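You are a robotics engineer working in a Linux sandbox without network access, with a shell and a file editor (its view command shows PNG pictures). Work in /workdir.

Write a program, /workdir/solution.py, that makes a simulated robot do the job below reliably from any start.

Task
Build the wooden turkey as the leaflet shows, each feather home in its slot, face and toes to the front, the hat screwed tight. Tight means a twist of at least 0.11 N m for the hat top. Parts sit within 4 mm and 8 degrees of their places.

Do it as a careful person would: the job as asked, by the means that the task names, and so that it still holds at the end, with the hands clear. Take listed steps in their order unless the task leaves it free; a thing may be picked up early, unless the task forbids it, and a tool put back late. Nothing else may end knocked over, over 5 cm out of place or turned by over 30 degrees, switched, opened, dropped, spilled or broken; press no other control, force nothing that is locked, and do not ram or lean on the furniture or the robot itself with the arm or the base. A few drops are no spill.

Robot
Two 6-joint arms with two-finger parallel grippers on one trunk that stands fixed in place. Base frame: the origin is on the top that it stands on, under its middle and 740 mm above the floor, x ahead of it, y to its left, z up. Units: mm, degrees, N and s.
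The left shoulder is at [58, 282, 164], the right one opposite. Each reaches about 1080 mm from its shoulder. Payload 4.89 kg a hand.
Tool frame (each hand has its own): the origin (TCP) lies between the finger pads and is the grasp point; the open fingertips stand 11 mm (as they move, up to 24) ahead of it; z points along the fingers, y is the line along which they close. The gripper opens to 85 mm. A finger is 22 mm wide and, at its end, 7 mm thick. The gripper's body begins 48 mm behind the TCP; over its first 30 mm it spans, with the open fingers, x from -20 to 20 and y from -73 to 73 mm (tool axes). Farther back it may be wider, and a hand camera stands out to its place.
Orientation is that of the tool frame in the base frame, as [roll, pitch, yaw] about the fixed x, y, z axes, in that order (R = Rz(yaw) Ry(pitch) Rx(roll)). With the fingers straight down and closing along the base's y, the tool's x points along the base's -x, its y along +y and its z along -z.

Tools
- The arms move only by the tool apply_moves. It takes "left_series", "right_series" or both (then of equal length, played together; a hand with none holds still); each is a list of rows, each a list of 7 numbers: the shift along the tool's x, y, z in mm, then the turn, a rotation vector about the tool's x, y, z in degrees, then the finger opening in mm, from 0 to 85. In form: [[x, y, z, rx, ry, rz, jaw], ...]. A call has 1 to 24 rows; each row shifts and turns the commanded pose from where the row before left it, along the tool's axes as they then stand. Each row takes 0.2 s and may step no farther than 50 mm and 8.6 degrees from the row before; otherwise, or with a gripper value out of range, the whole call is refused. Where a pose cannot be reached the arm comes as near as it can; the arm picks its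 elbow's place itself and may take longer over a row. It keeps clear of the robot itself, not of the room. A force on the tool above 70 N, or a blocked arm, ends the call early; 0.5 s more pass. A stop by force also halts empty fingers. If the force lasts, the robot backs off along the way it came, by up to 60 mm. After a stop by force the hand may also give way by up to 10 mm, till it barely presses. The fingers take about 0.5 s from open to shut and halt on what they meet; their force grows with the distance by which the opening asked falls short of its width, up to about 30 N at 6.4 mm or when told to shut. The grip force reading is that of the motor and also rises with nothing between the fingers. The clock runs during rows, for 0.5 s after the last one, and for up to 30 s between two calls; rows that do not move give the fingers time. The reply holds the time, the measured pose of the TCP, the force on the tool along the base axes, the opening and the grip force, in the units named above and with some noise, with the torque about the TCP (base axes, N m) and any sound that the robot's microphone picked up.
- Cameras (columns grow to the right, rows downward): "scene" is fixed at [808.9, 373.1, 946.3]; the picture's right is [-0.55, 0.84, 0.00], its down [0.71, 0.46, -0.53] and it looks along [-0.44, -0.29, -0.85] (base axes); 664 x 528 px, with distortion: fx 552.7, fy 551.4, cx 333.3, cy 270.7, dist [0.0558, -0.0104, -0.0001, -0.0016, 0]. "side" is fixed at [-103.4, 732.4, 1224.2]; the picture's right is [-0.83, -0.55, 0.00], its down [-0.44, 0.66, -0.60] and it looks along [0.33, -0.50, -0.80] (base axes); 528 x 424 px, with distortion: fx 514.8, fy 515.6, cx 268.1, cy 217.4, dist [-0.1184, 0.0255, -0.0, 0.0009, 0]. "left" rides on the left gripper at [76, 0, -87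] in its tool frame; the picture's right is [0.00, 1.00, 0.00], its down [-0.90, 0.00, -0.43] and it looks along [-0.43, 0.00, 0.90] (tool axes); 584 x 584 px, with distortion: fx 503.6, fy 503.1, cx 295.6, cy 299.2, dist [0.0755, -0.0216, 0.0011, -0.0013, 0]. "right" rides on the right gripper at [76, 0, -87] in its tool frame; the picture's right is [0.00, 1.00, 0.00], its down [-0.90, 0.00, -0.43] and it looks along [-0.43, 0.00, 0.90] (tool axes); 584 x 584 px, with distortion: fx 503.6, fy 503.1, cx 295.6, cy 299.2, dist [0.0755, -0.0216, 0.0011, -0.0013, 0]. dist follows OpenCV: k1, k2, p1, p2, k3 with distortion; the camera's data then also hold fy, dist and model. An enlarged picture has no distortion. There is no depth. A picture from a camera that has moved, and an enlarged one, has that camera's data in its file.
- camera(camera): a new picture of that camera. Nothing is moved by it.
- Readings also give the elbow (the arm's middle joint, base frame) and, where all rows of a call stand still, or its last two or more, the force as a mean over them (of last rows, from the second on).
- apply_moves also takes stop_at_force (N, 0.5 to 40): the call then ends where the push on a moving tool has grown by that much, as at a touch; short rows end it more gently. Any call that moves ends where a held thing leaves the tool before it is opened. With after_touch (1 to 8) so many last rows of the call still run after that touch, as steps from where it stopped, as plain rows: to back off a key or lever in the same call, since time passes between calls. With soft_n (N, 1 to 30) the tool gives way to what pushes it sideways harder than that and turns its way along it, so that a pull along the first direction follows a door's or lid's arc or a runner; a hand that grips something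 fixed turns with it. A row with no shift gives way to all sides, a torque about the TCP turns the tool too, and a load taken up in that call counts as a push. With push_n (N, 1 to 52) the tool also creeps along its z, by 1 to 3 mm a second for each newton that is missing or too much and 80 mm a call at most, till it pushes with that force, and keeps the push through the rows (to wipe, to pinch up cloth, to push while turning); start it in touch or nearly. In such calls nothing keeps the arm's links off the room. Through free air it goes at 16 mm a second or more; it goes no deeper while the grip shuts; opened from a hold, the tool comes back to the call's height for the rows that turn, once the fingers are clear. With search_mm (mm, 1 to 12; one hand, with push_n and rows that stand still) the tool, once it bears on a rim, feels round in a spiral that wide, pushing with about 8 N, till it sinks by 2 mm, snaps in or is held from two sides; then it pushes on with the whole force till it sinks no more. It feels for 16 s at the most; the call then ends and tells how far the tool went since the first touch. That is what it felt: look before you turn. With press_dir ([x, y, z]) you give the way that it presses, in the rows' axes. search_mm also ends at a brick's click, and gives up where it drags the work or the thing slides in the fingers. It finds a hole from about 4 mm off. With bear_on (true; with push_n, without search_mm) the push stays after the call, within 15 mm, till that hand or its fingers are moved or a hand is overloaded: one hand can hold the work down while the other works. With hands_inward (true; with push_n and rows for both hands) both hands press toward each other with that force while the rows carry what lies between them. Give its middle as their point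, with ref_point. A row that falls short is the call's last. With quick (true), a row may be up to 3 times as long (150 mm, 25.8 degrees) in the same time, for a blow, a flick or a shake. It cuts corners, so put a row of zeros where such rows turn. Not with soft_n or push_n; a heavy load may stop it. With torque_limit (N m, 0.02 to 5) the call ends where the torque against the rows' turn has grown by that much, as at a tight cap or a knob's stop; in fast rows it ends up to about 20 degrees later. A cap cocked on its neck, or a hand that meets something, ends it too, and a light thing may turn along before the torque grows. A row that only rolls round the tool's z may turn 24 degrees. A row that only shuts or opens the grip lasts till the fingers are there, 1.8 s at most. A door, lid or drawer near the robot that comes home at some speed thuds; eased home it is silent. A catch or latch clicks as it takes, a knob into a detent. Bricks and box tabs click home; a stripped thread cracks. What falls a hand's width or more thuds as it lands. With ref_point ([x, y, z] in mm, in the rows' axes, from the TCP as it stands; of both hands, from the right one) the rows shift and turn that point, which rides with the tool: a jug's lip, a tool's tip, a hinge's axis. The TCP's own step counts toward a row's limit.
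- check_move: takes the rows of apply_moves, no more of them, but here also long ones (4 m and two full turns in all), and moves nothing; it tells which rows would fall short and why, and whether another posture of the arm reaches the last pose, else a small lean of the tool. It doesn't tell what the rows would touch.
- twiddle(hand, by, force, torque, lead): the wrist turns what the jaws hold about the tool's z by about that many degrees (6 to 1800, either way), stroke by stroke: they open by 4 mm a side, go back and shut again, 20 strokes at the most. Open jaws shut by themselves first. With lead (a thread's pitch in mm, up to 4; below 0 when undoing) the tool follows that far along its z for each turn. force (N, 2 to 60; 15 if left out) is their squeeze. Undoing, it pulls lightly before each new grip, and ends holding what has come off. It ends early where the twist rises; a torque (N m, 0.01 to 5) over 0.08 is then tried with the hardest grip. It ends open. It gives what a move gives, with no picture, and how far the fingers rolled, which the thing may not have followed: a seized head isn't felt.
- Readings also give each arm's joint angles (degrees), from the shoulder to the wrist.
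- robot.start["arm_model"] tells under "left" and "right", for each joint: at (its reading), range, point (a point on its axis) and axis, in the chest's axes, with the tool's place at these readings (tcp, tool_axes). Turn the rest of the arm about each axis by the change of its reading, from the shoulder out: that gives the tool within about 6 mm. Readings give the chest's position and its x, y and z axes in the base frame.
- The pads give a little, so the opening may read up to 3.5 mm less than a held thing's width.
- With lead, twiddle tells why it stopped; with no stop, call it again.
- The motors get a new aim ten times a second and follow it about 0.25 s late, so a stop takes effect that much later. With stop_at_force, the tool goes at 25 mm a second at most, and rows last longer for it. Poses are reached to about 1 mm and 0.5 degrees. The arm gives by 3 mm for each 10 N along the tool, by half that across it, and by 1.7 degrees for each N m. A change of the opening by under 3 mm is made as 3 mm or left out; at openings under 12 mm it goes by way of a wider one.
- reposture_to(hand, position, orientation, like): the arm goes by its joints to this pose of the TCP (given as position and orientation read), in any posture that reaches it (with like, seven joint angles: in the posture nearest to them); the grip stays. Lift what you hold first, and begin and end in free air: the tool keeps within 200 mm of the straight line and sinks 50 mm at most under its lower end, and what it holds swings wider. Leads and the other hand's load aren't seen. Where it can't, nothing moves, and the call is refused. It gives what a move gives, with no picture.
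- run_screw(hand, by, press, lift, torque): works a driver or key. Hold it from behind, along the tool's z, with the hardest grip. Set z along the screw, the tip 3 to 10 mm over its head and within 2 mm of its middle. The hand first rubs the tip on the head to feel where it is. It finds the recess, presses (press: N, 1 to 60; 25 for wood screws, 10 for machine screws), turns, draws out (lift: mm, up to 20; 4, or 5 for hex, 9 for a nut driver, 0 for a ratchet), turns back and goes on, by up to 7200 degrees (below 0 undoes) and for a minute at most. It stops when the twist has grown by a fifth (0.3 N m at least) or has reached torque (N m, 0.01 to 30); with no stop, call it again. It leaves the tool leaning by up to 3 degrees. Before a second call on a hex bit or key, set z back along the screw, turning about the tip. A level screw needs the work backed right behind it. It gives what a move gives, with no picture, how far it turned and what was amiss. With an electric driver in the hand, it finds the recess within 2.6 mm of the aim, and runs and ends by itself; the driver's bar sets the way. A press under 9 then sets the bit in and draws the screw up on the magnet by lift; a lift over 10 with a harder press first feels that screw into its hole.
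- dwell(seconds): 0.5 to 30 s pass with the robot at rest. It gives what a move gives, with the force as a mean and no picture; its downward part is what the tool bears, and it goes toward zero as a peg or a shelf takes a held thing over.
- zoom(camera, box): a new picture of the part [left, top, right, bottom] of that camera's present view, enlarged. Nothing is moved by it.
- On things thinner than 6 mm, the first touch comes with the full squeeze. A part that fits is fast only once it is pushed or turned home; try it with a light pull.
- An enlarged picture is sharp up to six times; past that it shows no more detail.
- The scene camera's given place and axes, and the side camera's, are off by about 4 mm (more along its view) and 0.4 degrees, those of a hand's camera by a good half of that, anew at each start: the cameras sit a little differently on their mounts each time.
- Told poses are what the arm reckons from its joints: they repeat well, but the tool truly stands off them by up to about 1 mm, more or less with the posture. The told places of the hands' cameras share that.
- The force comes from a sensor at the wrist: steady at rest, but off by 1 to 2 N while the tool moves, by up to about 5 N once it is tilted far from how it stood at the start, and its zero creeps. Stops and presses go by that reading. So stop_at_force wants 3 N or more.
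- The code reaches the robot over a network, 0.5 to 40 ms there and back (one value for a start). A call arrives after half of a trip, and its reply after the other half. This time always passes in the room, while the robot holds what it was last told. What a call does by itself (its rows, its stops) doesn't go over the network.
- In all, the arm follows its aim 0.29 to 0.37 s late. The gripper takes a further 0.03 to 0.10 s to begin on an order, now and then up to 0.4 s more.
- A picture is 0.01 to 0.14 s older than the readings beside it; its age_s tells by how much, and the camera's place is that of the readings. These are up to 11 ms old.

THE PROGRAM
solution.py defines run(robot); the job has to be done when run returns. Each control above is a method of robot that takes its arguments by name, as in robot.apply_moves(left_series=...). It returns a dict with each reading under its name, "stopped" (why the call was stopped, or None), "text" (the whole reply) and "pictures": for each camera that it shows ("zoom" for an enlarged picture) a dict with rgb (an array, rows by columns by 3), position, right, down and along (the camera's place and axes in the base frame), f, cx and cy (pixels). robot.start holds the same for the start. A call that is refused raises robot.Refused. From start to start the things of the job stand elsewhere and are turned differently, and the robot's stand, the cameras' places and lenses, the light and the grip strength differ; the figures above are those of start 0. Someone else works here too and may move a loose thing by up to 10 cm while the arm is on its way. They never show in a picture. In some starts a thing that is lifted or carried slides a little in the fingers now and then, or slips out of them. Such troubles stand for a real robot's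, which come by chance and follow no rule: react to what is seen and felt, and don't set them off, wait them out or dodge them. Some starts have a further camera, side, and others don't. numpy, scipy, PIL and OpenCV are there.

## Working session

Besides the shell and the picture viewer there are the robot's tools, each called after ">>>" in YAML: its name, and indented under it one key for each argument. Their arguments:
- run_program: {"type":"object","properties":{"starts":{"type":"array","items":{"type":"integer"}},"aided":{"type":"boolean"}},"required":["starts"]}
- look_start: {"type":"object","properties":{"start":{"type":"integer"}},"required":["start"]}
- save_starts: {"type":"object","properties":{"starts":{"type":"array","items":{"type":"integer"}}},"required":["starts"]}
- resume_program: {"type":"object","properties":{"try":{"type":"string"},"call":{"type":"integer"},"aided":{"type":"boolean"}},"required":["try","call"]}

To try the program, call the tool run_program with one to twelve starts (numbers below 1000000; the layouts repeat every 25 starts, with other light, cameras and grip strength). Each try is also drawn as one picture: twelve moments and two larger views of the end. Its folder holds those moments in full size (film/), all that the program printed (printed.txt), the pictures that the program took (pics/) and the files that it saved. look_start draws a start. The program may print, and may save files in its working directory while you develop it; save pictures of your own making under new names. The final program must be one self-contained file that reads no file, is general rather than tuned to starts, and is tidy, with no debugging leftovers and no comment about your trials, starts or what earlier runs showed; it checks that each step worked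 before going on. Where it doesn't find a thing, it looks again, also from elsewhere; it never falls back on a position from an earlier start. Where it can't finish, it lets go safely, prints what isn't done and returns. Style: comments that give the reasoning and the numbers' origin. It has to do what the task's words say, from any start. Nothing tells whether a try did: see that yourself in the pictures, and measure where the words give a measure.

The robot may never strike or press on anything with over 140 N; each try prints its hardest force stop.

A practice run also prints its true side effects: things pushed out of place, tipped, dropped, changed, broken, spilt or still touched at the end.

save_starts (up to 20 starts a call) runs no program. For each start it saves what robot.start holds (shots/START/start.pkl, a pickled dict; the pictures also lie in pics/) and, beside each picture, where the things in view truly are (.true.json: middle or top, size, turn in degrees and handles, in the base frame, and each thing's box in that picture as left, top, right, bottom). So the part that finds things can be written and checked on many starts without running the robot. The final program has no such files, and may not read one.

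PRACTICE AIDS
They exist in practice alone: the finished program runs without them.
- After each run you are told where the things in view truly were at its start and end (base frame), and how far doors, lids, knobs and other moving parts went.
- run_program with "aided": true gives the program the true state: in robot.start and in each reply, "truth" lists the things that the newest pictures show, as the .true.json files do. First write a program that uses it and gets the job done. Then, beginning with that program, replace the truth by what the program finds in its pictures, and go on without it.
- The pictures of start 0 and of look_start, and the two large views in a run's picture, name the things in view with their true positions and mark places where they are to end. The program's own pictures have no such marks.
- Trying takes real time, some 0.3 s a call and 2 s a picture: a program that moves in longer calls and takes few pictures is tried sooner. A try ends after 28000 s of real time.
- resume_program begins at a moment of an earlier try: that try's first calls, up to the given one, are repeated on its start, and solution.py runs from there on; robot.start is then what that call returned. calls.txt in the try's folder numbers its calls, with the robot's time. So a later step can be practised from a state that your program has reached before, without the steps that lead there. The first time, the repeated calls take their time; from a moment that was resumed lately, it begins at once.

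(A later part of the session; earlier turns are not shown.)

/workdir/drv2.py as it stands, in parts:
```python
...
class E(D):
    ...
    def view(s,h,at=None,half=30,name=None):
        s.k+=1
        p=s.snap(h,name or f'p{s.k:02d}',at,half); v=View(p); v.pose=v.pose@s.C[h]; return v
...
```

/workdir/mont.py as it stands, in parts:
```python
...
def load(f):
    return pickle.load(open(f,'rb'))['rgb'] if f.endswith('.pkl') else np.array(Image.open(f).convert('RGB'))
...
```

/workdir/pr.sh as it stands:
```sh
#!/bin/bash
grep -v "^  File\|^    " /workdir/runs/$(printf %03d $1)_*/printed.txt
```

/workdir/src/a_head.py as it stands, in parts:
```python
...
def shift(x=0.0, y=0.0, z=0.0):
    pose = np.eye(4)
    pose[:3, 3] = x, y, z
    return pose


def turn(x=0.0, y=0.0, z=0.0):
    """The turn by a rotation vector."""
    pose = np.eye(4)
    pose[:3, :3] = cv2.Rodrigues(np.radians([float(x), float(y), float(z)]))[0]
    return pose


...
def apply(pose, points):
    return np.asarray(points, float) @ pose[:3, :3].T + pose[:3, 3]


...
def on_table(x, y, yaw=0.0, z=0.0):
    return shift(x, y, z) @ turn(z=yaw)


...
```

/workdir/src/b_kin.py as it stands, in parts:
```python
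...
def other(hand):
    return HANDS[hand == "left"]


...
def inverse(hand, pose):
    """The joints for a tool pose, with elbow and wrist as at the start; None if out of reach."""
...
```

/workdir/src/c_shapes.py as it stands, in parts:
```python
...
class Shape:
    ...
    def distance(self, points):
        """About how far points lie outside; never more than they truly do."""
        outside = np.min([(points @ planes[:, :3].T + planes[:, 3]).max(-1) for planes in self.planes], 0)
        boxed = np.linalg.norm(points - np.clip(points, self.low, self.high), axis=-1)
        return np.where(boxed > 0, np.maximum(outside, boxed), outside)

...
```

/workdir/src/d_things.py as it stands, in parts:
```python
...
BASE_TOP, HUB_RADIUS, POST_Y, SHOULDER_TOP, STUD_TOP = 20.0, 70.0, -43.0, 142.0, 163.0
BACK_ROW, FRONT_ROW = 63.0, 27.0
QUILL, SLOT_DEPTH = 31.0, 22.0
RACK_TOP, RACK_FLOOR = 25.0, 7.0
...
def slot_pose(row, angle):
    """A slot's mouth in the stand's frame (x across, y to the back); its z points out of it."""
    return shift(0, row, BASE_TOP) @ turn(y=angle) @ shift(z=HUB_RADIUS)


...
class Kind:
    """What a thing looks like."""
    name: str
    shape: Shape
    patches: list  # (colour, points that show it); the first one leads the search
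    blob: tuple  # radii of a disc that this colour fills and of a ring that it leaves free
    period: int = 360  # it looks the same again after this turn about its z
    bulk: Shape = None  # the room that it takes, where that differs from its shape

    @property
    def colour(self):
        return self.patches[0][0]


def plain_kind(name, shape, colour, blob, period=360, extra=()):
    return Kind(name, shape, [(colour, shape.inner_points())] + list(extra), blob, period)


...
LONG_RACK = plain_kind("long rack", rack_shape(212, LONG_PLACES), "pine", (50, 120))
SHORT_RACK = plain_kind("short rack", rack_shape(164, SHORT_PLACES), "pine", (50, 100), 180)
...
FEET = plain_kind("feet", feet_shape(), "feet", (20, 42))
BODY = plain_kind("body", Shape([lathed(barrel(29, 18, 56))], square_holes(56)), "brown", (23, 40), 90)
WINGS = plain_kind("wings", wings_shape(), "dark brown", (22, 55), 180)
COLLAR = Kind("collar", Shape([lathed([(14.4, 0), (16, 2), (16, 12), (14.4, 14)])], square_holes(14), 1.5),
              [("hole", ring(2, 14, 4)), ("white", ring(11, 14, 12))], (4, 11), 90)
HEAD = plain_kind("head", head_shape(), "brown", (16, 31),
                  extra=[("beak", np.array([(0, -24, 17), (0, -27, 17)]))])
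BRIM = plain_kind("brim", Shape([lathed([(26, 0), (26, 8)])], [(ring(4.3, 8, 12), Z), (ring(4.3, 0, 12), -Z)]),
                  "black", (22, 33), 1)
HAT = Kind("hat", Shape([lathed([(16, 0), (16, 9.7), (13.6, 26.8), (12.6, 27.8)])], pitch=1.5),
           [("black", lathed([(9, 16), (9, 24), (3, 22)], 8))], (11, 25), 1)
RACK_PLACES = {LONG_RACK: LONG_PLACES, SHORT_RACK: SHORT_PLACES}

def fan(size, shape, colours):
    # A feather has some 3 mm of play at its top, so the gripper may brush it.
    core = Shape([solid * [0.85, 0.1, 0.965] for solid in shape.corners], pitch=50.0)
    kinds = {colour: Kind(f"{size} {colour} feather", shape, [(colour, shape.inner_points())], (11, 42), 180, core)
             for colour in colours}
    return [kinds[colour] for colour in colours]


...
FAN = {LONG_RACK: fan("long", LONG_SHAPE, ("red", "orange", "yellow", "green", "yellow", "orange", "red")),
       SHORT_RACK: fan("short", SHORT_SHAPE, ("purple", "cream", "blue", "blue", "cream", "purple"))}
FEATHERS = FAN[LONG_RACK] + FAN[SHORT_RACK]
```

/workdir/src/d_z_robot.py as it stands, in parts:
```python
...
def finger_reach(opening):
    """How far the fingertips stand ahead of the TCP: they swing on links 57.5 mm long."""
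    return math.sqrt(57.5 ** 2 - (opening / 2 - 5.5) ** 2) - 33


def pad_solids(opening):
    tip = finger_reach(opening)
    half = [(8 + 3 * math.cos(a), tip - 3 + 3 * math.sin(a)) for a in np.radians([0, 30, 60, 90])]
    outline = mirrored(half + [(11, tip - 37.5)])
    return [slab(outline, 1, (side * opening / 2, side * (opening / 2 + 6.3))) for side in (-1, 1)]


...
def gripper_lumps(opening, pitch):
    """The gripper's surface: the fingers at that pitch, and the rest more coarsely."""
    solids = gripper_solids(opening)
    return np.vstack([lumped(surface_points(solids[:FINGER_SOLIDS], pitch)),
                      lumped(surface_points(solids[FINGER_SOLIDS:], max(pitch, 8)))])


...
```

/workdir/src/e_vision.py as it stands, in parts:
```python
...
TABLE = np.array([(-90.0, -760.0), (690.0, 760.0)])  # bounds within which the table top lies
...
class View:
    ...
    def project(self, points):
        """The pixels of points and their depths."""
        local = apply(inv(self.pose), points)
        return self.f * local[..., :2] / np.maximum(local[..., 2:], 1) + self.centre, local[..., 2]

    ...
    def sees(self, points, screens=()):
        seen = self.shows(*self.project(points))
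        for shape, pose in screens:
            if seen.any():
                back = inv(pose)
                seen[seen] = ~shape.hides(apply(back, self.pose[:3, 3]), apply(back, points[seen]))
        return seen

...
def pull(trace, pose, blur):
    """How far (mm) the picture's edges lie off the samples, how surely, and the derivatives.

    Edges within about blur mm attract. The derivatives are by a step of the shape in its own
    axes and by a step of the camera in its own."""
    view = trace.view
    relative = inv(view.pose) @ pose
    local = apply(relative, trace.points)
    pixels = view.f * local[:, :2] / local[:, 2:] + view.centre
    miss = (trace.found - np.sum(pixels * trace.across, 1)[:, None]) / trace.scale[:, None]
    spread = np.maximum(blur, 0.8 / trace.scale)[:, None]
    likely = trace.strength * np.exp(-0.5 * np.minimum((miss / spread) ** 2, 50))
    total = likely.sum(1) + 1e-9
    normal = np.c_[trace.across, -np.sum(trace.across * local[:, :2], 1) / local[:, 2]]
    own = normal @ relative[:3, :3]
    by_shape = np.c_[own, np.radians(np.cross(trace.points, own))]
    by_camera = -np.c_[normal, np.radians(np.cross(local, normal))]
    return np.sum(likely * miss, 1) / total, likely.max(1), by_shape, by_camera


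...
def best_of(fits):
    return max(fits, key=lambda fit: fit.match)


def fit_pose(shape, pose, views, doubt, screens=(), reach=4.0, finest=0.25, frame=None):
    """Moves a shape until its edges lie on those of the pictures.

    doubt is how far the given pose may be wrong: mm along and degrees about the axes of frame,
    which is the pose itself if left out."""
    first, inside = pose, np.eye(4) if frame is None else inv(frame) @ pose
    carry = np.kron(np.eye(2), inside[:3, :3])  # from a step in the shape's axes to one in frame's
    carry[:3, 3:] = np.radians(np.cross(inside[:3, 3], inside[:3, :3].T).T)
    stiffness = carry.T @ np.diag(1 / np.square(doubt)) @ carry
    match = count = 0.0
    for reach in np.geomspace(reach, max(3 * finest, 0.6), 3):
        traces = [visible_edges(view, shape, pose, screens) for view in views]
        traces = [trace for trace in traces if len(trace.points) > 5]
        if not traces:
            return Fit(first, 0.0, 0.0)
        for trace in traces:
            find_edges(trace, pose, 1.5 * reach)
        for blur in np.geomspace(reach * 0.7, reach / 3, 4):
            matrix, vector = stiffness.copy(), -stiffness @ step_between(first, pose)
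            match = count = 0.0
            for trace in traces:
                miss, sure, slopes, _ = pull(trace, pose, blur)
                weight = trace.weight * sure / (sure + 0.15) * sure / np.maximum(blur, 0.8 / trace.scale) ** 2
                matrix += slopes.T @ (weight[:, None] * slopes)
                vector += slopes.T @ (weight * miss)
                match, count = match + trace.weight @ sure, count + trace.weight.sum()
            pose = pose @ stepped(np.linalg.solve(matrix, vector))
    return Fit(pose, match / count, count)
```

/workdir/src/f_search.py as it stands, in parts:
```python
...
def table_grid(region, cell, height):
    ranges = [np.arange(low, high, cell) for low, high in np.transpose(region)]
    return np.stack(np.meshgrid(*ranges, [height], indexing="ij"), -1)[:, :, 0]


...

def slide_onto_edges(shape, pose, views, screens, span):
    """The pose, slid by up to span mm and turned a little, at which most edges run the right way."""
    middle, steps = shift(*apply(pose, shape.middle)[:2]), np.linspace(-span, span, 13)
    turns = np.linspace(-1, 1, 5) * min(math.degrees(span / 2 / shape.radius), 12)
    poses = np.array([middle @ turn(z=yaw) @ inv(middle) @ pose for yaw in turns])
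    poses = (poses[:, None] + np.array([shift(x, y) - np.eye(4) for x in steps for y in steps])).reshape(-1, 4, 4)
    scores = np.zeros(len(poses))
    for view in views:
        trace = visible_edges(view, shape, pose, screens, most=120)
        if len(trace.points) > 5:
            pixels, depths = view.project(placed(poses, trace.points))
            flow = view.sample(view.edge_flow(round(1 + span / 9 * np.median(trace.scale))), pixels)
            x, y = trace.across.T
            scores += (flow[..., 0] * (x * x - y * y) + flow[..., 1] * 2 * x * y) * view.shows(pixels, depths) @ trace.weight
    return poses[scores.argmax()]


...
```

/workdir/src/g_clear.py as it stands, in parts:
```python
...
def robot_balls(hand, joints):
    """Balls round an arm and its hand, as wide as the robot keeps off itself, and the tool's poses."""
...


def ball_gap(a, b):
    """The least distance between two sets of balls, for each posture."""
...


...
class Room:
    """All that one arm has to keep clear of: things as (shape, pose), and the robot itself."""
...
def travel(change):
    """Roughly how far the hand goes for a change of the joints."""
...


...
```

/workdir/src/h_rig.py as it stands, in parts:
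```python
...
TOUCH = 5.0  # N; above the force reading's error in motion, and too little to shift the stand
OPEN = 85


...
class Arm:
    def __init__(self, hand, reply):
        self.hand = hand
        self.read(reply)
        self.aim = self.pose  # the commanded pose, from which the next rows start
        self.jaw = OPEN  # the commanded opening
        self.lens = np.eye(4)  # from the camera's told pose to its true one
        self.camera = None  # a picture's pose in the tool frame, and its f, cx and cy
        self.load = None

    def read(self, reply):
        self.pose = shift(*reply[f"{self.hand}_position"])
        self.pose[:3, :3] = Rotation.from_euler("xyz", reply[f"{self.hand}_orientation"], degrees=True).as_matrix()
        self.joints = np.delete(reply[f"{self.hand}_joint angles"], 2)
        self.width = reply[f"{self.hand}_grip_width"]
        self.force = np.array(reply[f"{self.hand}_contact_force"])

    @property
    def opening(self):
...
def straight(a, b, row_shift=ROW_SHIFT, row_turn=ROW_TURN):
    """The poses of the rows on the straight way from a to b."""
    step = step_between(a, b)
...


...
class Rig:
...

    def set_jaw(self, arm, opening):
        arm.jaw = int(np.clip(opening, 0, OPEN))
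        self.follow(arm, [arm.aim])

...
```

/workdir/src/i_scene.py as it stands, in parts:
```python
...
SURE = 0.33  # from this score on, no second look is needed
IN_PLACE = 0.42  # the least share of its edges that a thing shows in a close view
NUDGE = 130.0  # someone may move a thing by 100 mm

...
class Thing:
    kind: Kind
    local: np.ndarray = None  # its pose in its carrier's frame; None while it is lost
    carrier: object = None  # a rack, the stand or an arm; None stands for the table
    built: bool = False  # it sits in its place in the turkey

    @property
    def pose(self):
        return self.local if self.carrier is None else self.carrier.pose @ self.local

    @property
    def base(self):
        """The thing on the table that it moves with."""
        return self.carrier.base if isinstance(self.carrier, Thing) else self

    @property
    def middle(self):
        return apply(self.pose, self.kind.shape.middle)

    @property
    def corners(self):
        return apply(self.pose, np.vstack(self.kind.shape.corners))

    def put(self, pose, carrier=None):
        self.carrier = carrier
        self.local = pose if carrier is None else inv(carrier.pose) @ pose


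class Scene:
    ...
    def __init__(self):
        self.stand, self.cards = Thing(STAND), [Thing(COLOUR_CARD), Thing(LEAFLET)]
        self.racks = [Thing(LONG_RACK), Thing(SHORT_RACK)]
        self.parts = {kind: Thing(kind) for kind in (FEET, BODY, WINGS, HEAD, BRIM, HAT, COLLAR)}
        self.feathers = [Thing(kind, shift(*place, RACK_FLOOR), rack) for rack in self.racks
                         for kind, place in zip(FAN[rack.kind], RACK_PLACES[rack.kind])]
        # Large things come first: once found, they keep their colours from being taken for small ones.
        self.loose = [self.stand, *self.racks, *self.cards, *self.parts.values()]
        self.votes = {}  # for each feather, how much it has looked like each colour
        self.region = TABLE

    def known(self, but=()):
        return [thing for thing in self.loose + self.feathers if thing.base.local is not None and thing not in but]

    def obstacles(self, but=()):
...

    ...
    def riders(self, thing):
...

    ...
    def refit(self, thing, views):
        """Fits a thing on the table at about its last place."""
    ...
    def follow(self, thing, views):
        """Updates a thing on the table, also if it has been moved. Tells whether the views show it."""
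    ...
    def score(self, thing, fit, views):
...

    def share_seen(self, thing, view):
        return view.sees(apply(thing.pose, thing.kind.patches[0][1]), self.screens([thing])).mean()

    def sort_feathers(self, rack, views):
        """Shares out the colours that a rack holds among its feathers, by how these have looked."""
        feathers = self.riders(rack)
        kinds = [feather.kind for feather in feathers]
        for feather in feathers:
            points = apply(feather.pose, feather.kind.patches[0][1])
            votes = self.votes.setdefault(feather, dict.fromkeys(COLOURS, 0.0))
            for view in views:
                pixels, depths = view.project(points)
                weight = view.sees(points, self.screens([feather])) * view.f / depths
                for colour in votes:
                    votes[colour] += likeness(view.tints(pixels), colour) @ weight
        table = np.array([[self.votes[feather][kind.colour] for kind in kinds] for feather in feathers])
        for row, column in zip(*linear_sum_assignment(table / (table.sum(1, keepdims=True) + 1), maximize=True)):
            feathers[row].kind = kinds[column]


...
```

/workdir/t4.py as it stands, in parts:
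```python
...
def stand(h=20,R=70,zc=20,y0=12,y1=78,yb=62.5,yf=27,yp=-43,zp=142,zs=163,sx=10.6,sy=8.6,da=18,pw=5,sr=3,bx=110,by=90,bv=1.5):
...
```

```bash
cd /workdir && cp -r src src_v1 && python3 - <<'E'
def sub(f,a,b,n=1):
    s=open(f).read(); assert s.count(a)>=1,(f,a); open(f,'w').write(s.replace(a,b) if n==0 else s.replace(a,b,n))
# vision tidy
sub('src/e_vision.py','''and the derivatives.

    Edges within about blur mm attract. The derivatives are by a step of the shape in its own
    axes and by a step of the camera in its own."""''','''and the derivatives.

    Edges within about blur mm attract. The derivatives are by a step of the shape in its own axes."""''')
sub('src/e_vision.py','''    by_shape = np.c_[own, np.radians(np.cross(trace.points, own))]
    by_camera = -np.c_[normal, np.radians(np.cross(local, normal))]
    return np.sum(likely * miss, 1) / total, likely.max(1), by_shape, by_camera''','''    return np.sum(likely * miss, 1) / total, likely.max(1), np.c_[own, np.radians(np.cross(trace.points, own))]''')
sub('src/e_vision.py','miss, sure, slopes, _ = pull','miss, sure, slopes = pull')
sub('src/f_search.py','''def slide_onto_edges(shape, pose, views, screens, span):
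    """The pose, slid by up to span mm and turned a little, at which most edges run the right way."""
    middle, steps = shift(*apply(pose, shape.middle)[:2]), np.linspace(-span, span, 13)
    turns = np.linspace(-1, 1, 5) * min(math.degrees(span / 2 / shape.radius), 12)
    poses = np.array([middle @ turn(z=yaw) @ inv(middle) @ pose for yaw in turns])
    poses = (poses[:, None] + np.array([shift(x, y) - np.eye(4) for x in steps for y in steps])).reshape(-1, 4, 4)
    scores''','''def slide_onto_edges(shape, pose, views, screens, span, frame=None, turns=None):
    """The pose, slid by up to span mm and turned a little, at which most edges run the right way.

    It slides and turns in the x-y plane of frame, which is the table if left out."""
    if frame is None:
        frame = shift(*apply(pose, shape.middle)[:2])
        turns = np.linspace(-1, 1, 5) * min(math.degrees(span / 2 / shape.radius), 12)
    steps = np.linspace(-span, span, 13)
    slides = np.array([shift(x, y) for x in steps for y in steps])
    poses = np.vstack([frame @ slides @ turn(z=angle) @ inv(frame) @ pose for angle in turns])
    scores''')
# rig
sub('src/h_rig.py','''OPEN = 85
''','''PUSH = 8.0  # N; enough for the friction in a seat; the stand slides from about 11 N sideways
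OPEN = 85
''')
sub('src/h_rig.py','''        self.load = None

''','''        self.load = None  # the thing in the fingers
        self.load_width = 0.0
        self.way_out = None  # in a tight place, the pose to which the hand can go straight back

''')
sub('src/h_rig.py','''        self.force = np.array(reply[f"{self.hand}_contact_force"])
''','''        self.force = np.array(reply[f"{self.hand}_contact_force"])
        self.twist = -np.dot(reply[f"{self.hand}_torque"], self.pose[:3, 2])  # against a roll about z
''')
sub('src/h_rig.py','''    def set_jaw(self''','''    def find_hole(self, arm, out):
        """Feels round for the hole whose rim the held thing bears on; out is the way out of that hole."""
        # Pressing along a tilted tool instead of along the hole would drag the stand.
        press = [float(value) for value in -out @ arm.aim[:3, :3]]
        self.follow(arm, [arm.aim] * 2, push_n=PUSH, search_mm=3, press_dir=press)
        arm.aim = arm.pose

    def set_jaw(self''')
E
cat > src/j_plan.py <<'E'


# ---------------------------------------------------------------- choosing grips

HOVER = 100.0  # from this far above its grip, a thing is in the middle of the hand's picture
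LET_GO = 6  # by this much the fingers open to let go of a thing in its seat
STAND_OFF = 50.0  # from this far, the camera sees a seat past the thing that is to go there


@dataclass(eq=False)
class Grip:
    tool: np.ndarray  # the tool's pose in the thing's frame
    point: np.ndarray  # what the pads should cover, in the thing's frame
    width: float
    cost: float


def grips_at(point, width, past, yaws, cost=0.0, tilts=range(-180, 180, 15)):
    """Grips from the top, turned by yaws and then tilted about the line along which the fingers close.

    The fingertips reach past the point by so many mm."""
    return [Grip(shift(*point) @ turn(z=yaw) @ turn(y=tilt) @ DOWN @ shift(z=past - finger_reach(width)),
                 np.array(point), width, cost + (tilt / 42) ** 2) for yaw in yaws for tilt in tilts]


@lru_cache(None)
def grips_of(kind):
    if kind in FEATHERS:
        width, _, top = kind.shape.high
        # With the short grip, the gripper's knuckles stay above the row of feathers behind.
        # A grip by the edges leaves more ways for the wrist, but does not set the faces straight.
        return (grips_at((0, 0, top - 14), 8, 14, (0, 180)) + grips_at((0, 0, top - 6), 8, 6, (0, 180), 0.5, (0,))
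                + grips_at((0, 0, QUILL + 0.71 * (top - QUILL)), 2 * width, 6, (90, 270), 3.0))
    all_round = range(0, 360, 30)
    return {
        # Heel and inner toes give three points of contact; the sides give only two.
        FEET: grips_at((0, -12, 6), 56.5, 5, (0, 180)) + grips_at((0, -29, 6), 57.5, 5, (90, 270), 0.5),
        BODY: grips_at((0, 0, 28), 58, 10, all_round),
        WINGS: grips_at((0, 0, 44), 28, 7, (0, 180)) + grips_at((0, 0, 38), 78, 10, (90, 270), 2.0),
        COLLAR: grips_at((0, 0, 9), 32, 7, all_round),
        # The fingers keep away from the beak and the eyes.
        HEAD: grips_at((0, 0, 18), 42, 8, (65, 90, 115, 245, 270, 295))
        + grips_at((0, 0, 18), 42, 8, (45, 135, 225, 315), 3.0),
        BRIM: grips_at((0, 0, 5), 52, 3.5, all_round),
        HAT: grips_at((0, 0, 8), 32, 4, all_round)}[kind]


def grips_on(thing):
    """The grips that come from above and close sideways, lifted as far as the table asks."""
    pose, grips = thing.pose, []
    for grip in grips_of(thing.kind):
        tool = pose @ grip.tool
        if abs(tool[2, 1]) < 0.3 and tool[2, 2] < -0.45:
            lift = max(0.0, 0.8 - apply(tool, np.vstack(pad_solids(grip.width)))[:, 2].min())
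            lean = math.degrees(math.acos(min(-tool[2, 2], 1)))
            grips.append(replace(grip, tool=inv(pose) @ shift(z=lift) @ tool, cost=grip.cost + (lean / 42) ** 2))
    return grips


@dataclass(eq=False)
class Seat:
    """A place for a thing, which goes in by sinking along the z of pose."""
    kind: Kind
    carrier: Thing  # None stands for the table
    pose: np.ndarray  # of the thing when it is home, in the carrier's frame
    rims: tuple = (0.0,)  # how far out of home it may catch on its way in, the farthest first
    spare: float = 0.0  # how far out of home it may be let go
    name: str = None  # only the turkey's seats have one

    @property
    def entry(self):
        return self.rims[0]

    @property
    def screwed(self):
        return self.name is not None and self.kind is HAT

    def turns(self):
        """The ways in which the thing fits this seat."""
        return [replace(self, pose=self.pose @ turn(z=yaw)) for yaw in range(0, 360, max(self.kind.period, 30))]

    def at(self, height):
        return self.carrier.pose @ self.pose @ shift(z=height) if self.carrier else shift(z=height) @ self.pose

    @property
    def out(self):
        return (self.at(1) - self.at(0))[:3, 3]

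    def height_of(self, pose):
        return (pose - self.at(0))[:3, 3] @ self.out


def turkey(stand):
    """The leaflet's steps in their order; each is a list of seats."""
    steps = []
    for rack, row in ((LONG_RACK, BACK_ROW), (SHORT_RACK, FRONT_ROW)):
        kinds = FAN[rack]
        angles = 18 * (np.arange(len(kinds)) - (len(kinds) - 1) / 2)
        # From the outside in, so that the camera has room on the inner side.
        steps.append([Seat(kinds[index], stand, slot_pose(row, angles[index]) @ shift(z=-SLOT_DEPTH), (SLOT_DEPTH,),
                           name=f"{kinds[index].name} in slot {index + 1}")
                      for index in np.argsort(-abs(angles), kind="stable")])
    height = BASE_TOP
    for kind, hole, rise in ((FEET, 0, 10), (BODY, 0, 56), (WINGS, 40, 8), (COLLAR, 0, 14), (HEAD, 0, 36),
                             (BRIM, 0, 8), (HAT, 0, 0)):
        rims = tuple(top - height for top in (STUD_TOP, SHOULDER_TOP) if top > height)
        # The gripper's palm cannot follow far down the post. A part may slide the rest of its way
        # once the post is 12 mm up its hole.
        spare = 0.0 if kind is HAT else rims[-1] - 12
        steps.append([Seat(kind, stand, shift(0, POST_Y, height - hole), rims, spare, kind.name)])
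        height += rise
    return steps


@dataclass(eq=False)
class Plan:
    arm: Arm
    thing: Thing
    grip: Grip
    seat: Seat
    cost: float
    opening: int = OPEN  # on the way to the grip


def postures_for(hand, poses):
    postures = [inverse(hand, pose) for pose in poses]
    return None if any(posture is None for posture in postures) else np.array(postures)


def strain(postures):
    """A cost for postures near the joints' ends, where a small correction may not be possible."""
    return np.sum(np.maximum(0, 1 - np.minimum(postures - JOINT_LOW, JOINT_HIGH - postures).min(0) / 12) ** 2) * 4


def way_to_grip(thing, grip):
    """Tool poses from the grip out to where the hand hovers."""
    tool = thing.pose @ grip.tool
    return [shift(*height * thing.out) @ tool for height in np.linspace(0, HOVER, 11)]


def heights_to(seat):
    """How far out of its home a thing is on its way there: finely where it may be let go."""
    top = seat.entry + STAND_OFF
    return np.r_[np.arange(top, seat.spare + 3, -8), np.linspace(seat.spare, 0, 1 + math.ceil(seat.spare / 4))]


def postures_at(hand, seat, tool):
    """The postures in and before a seat, with the tool so in the thing's frame; None if there are none."""
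    poses = [seat.at(height) @ tool for height in (seat.spare, seat.entry + STAND_OFF)]
    postures = postures_for(hand, poses) if poses[0][2, 2] < -0.15 else None
    # For screwing, the tool has to stand upright, and the wrist needs room for strokes of 130 degrees.
    if postures is not None and seat.screwed and (poses[0][2, 2] > -0.998 or abs(postures[0, 5]) > 70):
        return None
    return postures


class Planner:
    """Finds out which arm can take a thing to a seat, and how.

    Costs are blurred by up to whim, so that a new try need not repeat one that went wrong."""

    def __init__(self, scene, arms, whim=0.0):
        self.scene, self.arms = scene, arms
        self.luck = lru_cache(None)(lambda *key: whim * scene.dice.random())
        self.room = lru_cache(None)(lambda hand, *but: Room(hand, scene.obstacles(but)))
        self.parked = {}
        for hand in HANDS:
            free = self.room(hand).slack(PARKED, gripper_lumps(OPEN, 12)) > 5
            self.parked[hand] = robot_balls(hand, np.array(PARKED)[free])[0]

    def slack(self, room, poses, *openings):
        """The slack at each pose of a way, with the other arm parked where it hinders least."""
        postures = [inverse(room.hand, pose) for pose in poses]
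        postures = np.array(list(takewhile(lambda posture: posture is not None, postures)))
        slack = np.full(len(poses), -np.inf)
        if len(postures):
            balls = robot_balls(room.hand, postures[[0, -1]])[0].reshape(-1, 4)
            apart = ball_gap(balls, self.parked[other(room.hand)]).max(initial=-1) - SELF_MARGIN
            slack[:len(postures)] = np.min([room.slack(postures, gripper_lumps(opening, 4)) for opening in openings],
                                           0, initial=apart)
        return slack

    def opening_for(self, hand, thing, grip):
        """The opening with which the fingers get to the grip, and their slack; None if none does."""
        poses = way_to_grip(thing, grip)
        for extra in (20, 12, 7):
            opening = min(round(grip.width + extra), OPEN)
            if all(self.slack(self.room(hand), some, opening).min() >= AT_WORK for some in (poses[:1], poses)):
                return opening, self.slack(self.room(hand, thing), poses[1:4], opening).min()
        return None

    def release_height(self, hand, thing, tool, width, seat, least=AT_WORK):
        """How near home the gripper can bring the thing, and its slack so far; None if not near enough."""
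        heights, room = heights_to(seat), self.room(hand, thing)
        openings = round(width), min(round(width + LET_GO), OPEN)
        poses = [seat.at(height) @ tool for height in heights]
        last = np.argmax(heights <= seat.spare)
        if self.slack(room, poses[last:last + 1], *openings)[0] < least:
            return None
        slack = np.minimum.accumulate(self.slack(room, poses, *openings))
        return (heights[max(np.sum(slack >= AT_WORK) - 1, last)], slack[last]) if slack[last] >= least else None

    def best(self, things, seats):
        """The cheapest plan that takes one of the things to one of the seats, or None."""
        plans = []
        for thing in things:
            for grip, arm in product(grips_on(thing), self.arms):
                pick = postures_for(arm.hand, way_to_grip(thing, grip)[::10])
                for seat in seats if pick is not None else ():
                    place = postures_at(arm.hand, seat, grip.tool)
                    if place is not None:
                        way = travel(pick[1] - arm.joints) + travel(place[1] - pick[1])
                        cost = grip.cost + strain(pick) + strain(place) + way / 2000 + self.luck(arm) + self.luck(grip)
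                        plans.append(Plan(arm, thing, grip, seat, cost))
        good, openings = [], {}
        for plan in sorted(plans, key=lambda plan: plan.cost):
            if len(good) > 7 or any(plan.cost > earlier.cost for earlier in good):
                break
            hand, grip = plan.arm.hand, plan.grip
            if (hand, grip) not in openings:
                openings[hand, grip] = self.opening_for(hand, plan.thing, grip)
            opening = openings[hand, grip]
            release = opening and self.release_height(hand, plan.thing, grip.tool, grip.width, plan.seat)
            if release:
                plan.opening = opening[0]
                plan.cost += min(release[0] / 20, 1) + 2 / opening[1] + 1 / release[1]
                good.append(plan)
        return min(good, key=lambda plan: plan.cost, default=None)

    def seat_for_load(self, arm, seats):
        """The nearest of the seats that the thing in the hand can go to as it is held, or None."""
        tool, options = inv(arm.load.local), []
        for seat in seats:
            place = postures_at(arm.hand, seat, tool)
            if place is not None:
                options.append((strain(place) + travel(place[1] - arm.joints) / 2000 + self.luck(seat), seat))
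        for _, seat in sorted(options, key=lambda option: option[0]):
            if self.release_height(arm.hand, arm.load, tool, arm.load_width, seat, least=0.0):
                return seat
        return None

    def stops_for(self, thing, rest=np.eye(4)):
        """Places at which a thing can wait, each with its turns: free rack holes, or spots on the table."""
        scene = self.scene
        if thing.kind in FEATHERS:
            holes = [Seat(thing.kind, rack, shift(*place, RACK_FLOOR), (RACK_TOP - RACK_FLOOR,))
                     for rack in scene.racks for place in RACK_PLACES[rack.kind]]
            return [hole.turns() for hole in holes if all(
                gap(hole.pose, rider.local)[0] > 15 for rider in scene.riders(hole.carrier) if rider is not thing)]
        spots = table_grid(scene.region + [[90], [-90]], 35, 10).reshape(-1, 3)
        room = np.min([shape.distance(apply(inv(pose), spots)) for shape, pose in scene.obstacles([thing])]
                      + [np.linalg.norm(spots - ball[:3], axis=1) - ball[3]
                         for ball in (MAST[0], *(balls[0] for balls in PEDESTALS.values()))], 0)
        # Best is a roomy spot that both arms reach well.
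        merit = np.minimum(room, 110) - np.linalg.norm(spots[:, :2] - (380, 0), axis=1) / 8
        stops = []
        while len(stops) < 6 and np.any(room > thing.kind.shape.radius + 25):
            spot = spots[np.argmax(np.where(room > thing.kind.shape.radius + 25, merit, -np.inf))]
            room[np.linalg.norm(spots - spot, axis=1) < 130] = 0
            stops.append([Seat(thing.kind, None, on_table(*spot[:2], yaw) @ rest) for yaw in range(0, 360, 45)])
        return stops

    def by_way_of(self, thing, seats):
        """A plan that sets a thing down where it can be taken on to one of the seats, or None."""
        for stop in self.stops_for(thing):
            useful = [seat for seat in stop if self.best([Thing(thing.kind, seat.pose, seat.carrier)], seats)]
            plan = self.best([thing], useful)
            if plan:
                return plan
        # A part that stands on its head is first laid on its side.
        for rest in thing.kind.rests if thing.pose[2, 2] < -0.5 else ():
            for stop in self.stops_for(thing, rest) if abs(rest[2, 2]) < 0.5 else ():
                plan = self.best([thing], stop)
                if plan:
                    return plan
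        return None
E
python3 - <<'E'
def sub(f,a,b,n=1):
    s=open('/workdir/'+f).read(); assert s.count(a)>=1,(f,a); open('/workdir/'+f,'w').write(s.replace(a,b) if n==0 else s.replace(a,b,n))
sub('src/j_plan.py','''    point: np.ndarray  # what the pads should cover, in the thing's frame
''','')
sub('src/j_plan.py','''                 np.array(point), width, cost''','''                 width, cost''')
sub('src/d_things.py','''    bulk: Shape = None  # the room that it takes, where that differs from its shape

''','''    bulk: Shape = None  # the room that it takes, where that differs from its shape
    falls: tuple = ()  # the turns in which it may come to lie after a fall, besides upright

    @property
    def rests(self):
        corners = np.vstack(self.shape.corners)
        return [shift(z=-apply(fall, corners)[:, 2].min()) @ fall for fall in (np.eye(4), *self.falls)]

''')
sub('src/d_things.py','''RACK_PLACES = {''','''ON_SIDE, ON_HEAD = turn(x=90), turn(x=180)
BODY.falls = COLLAR.falls = (ON_SIDE,)
WINGS.falls = ON_HEAD, turn(y=90), turn(x=71), turn(x=-71)  # 71: on the plates' lower edges
HEAD.falls = ON_HEAD, *(ON_SIDE @ turn(z=roll) for roll in range(50, 311, 37))  # it rolls till its beak touches
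HAT.falls = ON_HEAD, ON_SIDE
RACK_PLACES = {''')
sub('src/d_things.py','''(11, 42), 180, core)
             for colour in colours}''','''(11, 42), 180,
                          core, (ON_SIDE,)) for colour in colours}''')
sub('src/i_scene.py','''    built: bool = False  # it sits in its place in the turkey
''','''    built: str = None  # the name of its seat, once it sits in the turkey
    missing: bool = False  # it is not where it was last seen, or has not been seen yet
''')
sub('src/i_scene.py','''    def put(self, pose, carrier=None):
        self.carrier = carrier
''','''    @property
    def out(self):
        """The way in which it can be lifted."""
        return self.pose[:3, 2] if self.carrier else Z

    def put(self, pose, carrier=None):
        self.carrier, self.missing = carrier, False
''')
sub('src/i_scene.py','''        self.region = TABLE
''','''        self.region = TABLE
        self.dice = np.random.default_rng(0)
        for thing in self.loose:
            thing.missing = True
''')
sub('src/i_scene.py','''    def share_seen(self, thing, view):
        return view.sees(apply(thing.pose, thing.kind.patches[0][1]), self.screens([thing])).mean()
''','''    def strays(self, view):
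        """The things on the table that the view should show plainly, and does not."""
        return [thing for thing in self.known(self.cards) if thing.carrier is None
                and view.sees(apply(thing.pose, thing.kind.patches[0][1]), self.screens([thing])).mean() > 0.8
                and view.project(thing.middle)[1] < 25 * thing.kind.shape.radius
                and self.score(thing, self.refit(thing, [view]), [view]) < GONE]

    def in_seat(self, thing, starts, views):
        """The best fit of a thing that sits in a hole or on the post, at one of the poses starts."""
        screens = self.screens([thing])
        fits = [fit_pose(thing.kind.shape, start, views, [0.7, 0.7, 3, 1.5, 1.5, 4], screens) for start in starts]
        for fit in fits:
            fit.match = self.score(thing, fit, views)
        return best_of(fits)
''')
sub('src/i_scene.py','''IN_PLACE = 0.42  # the least share of its edges that a thing shows in a close view
''','''GONE = 0.1  # under this score, a thing is not where it was
''')
sub('src/i_scene.py','''        feathers = self.riders(rack)
        kinds''','''        feathers = self.riders(rack)
        if not feathers:
            return
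        kinds''')
E
```

```text
(no output)
```

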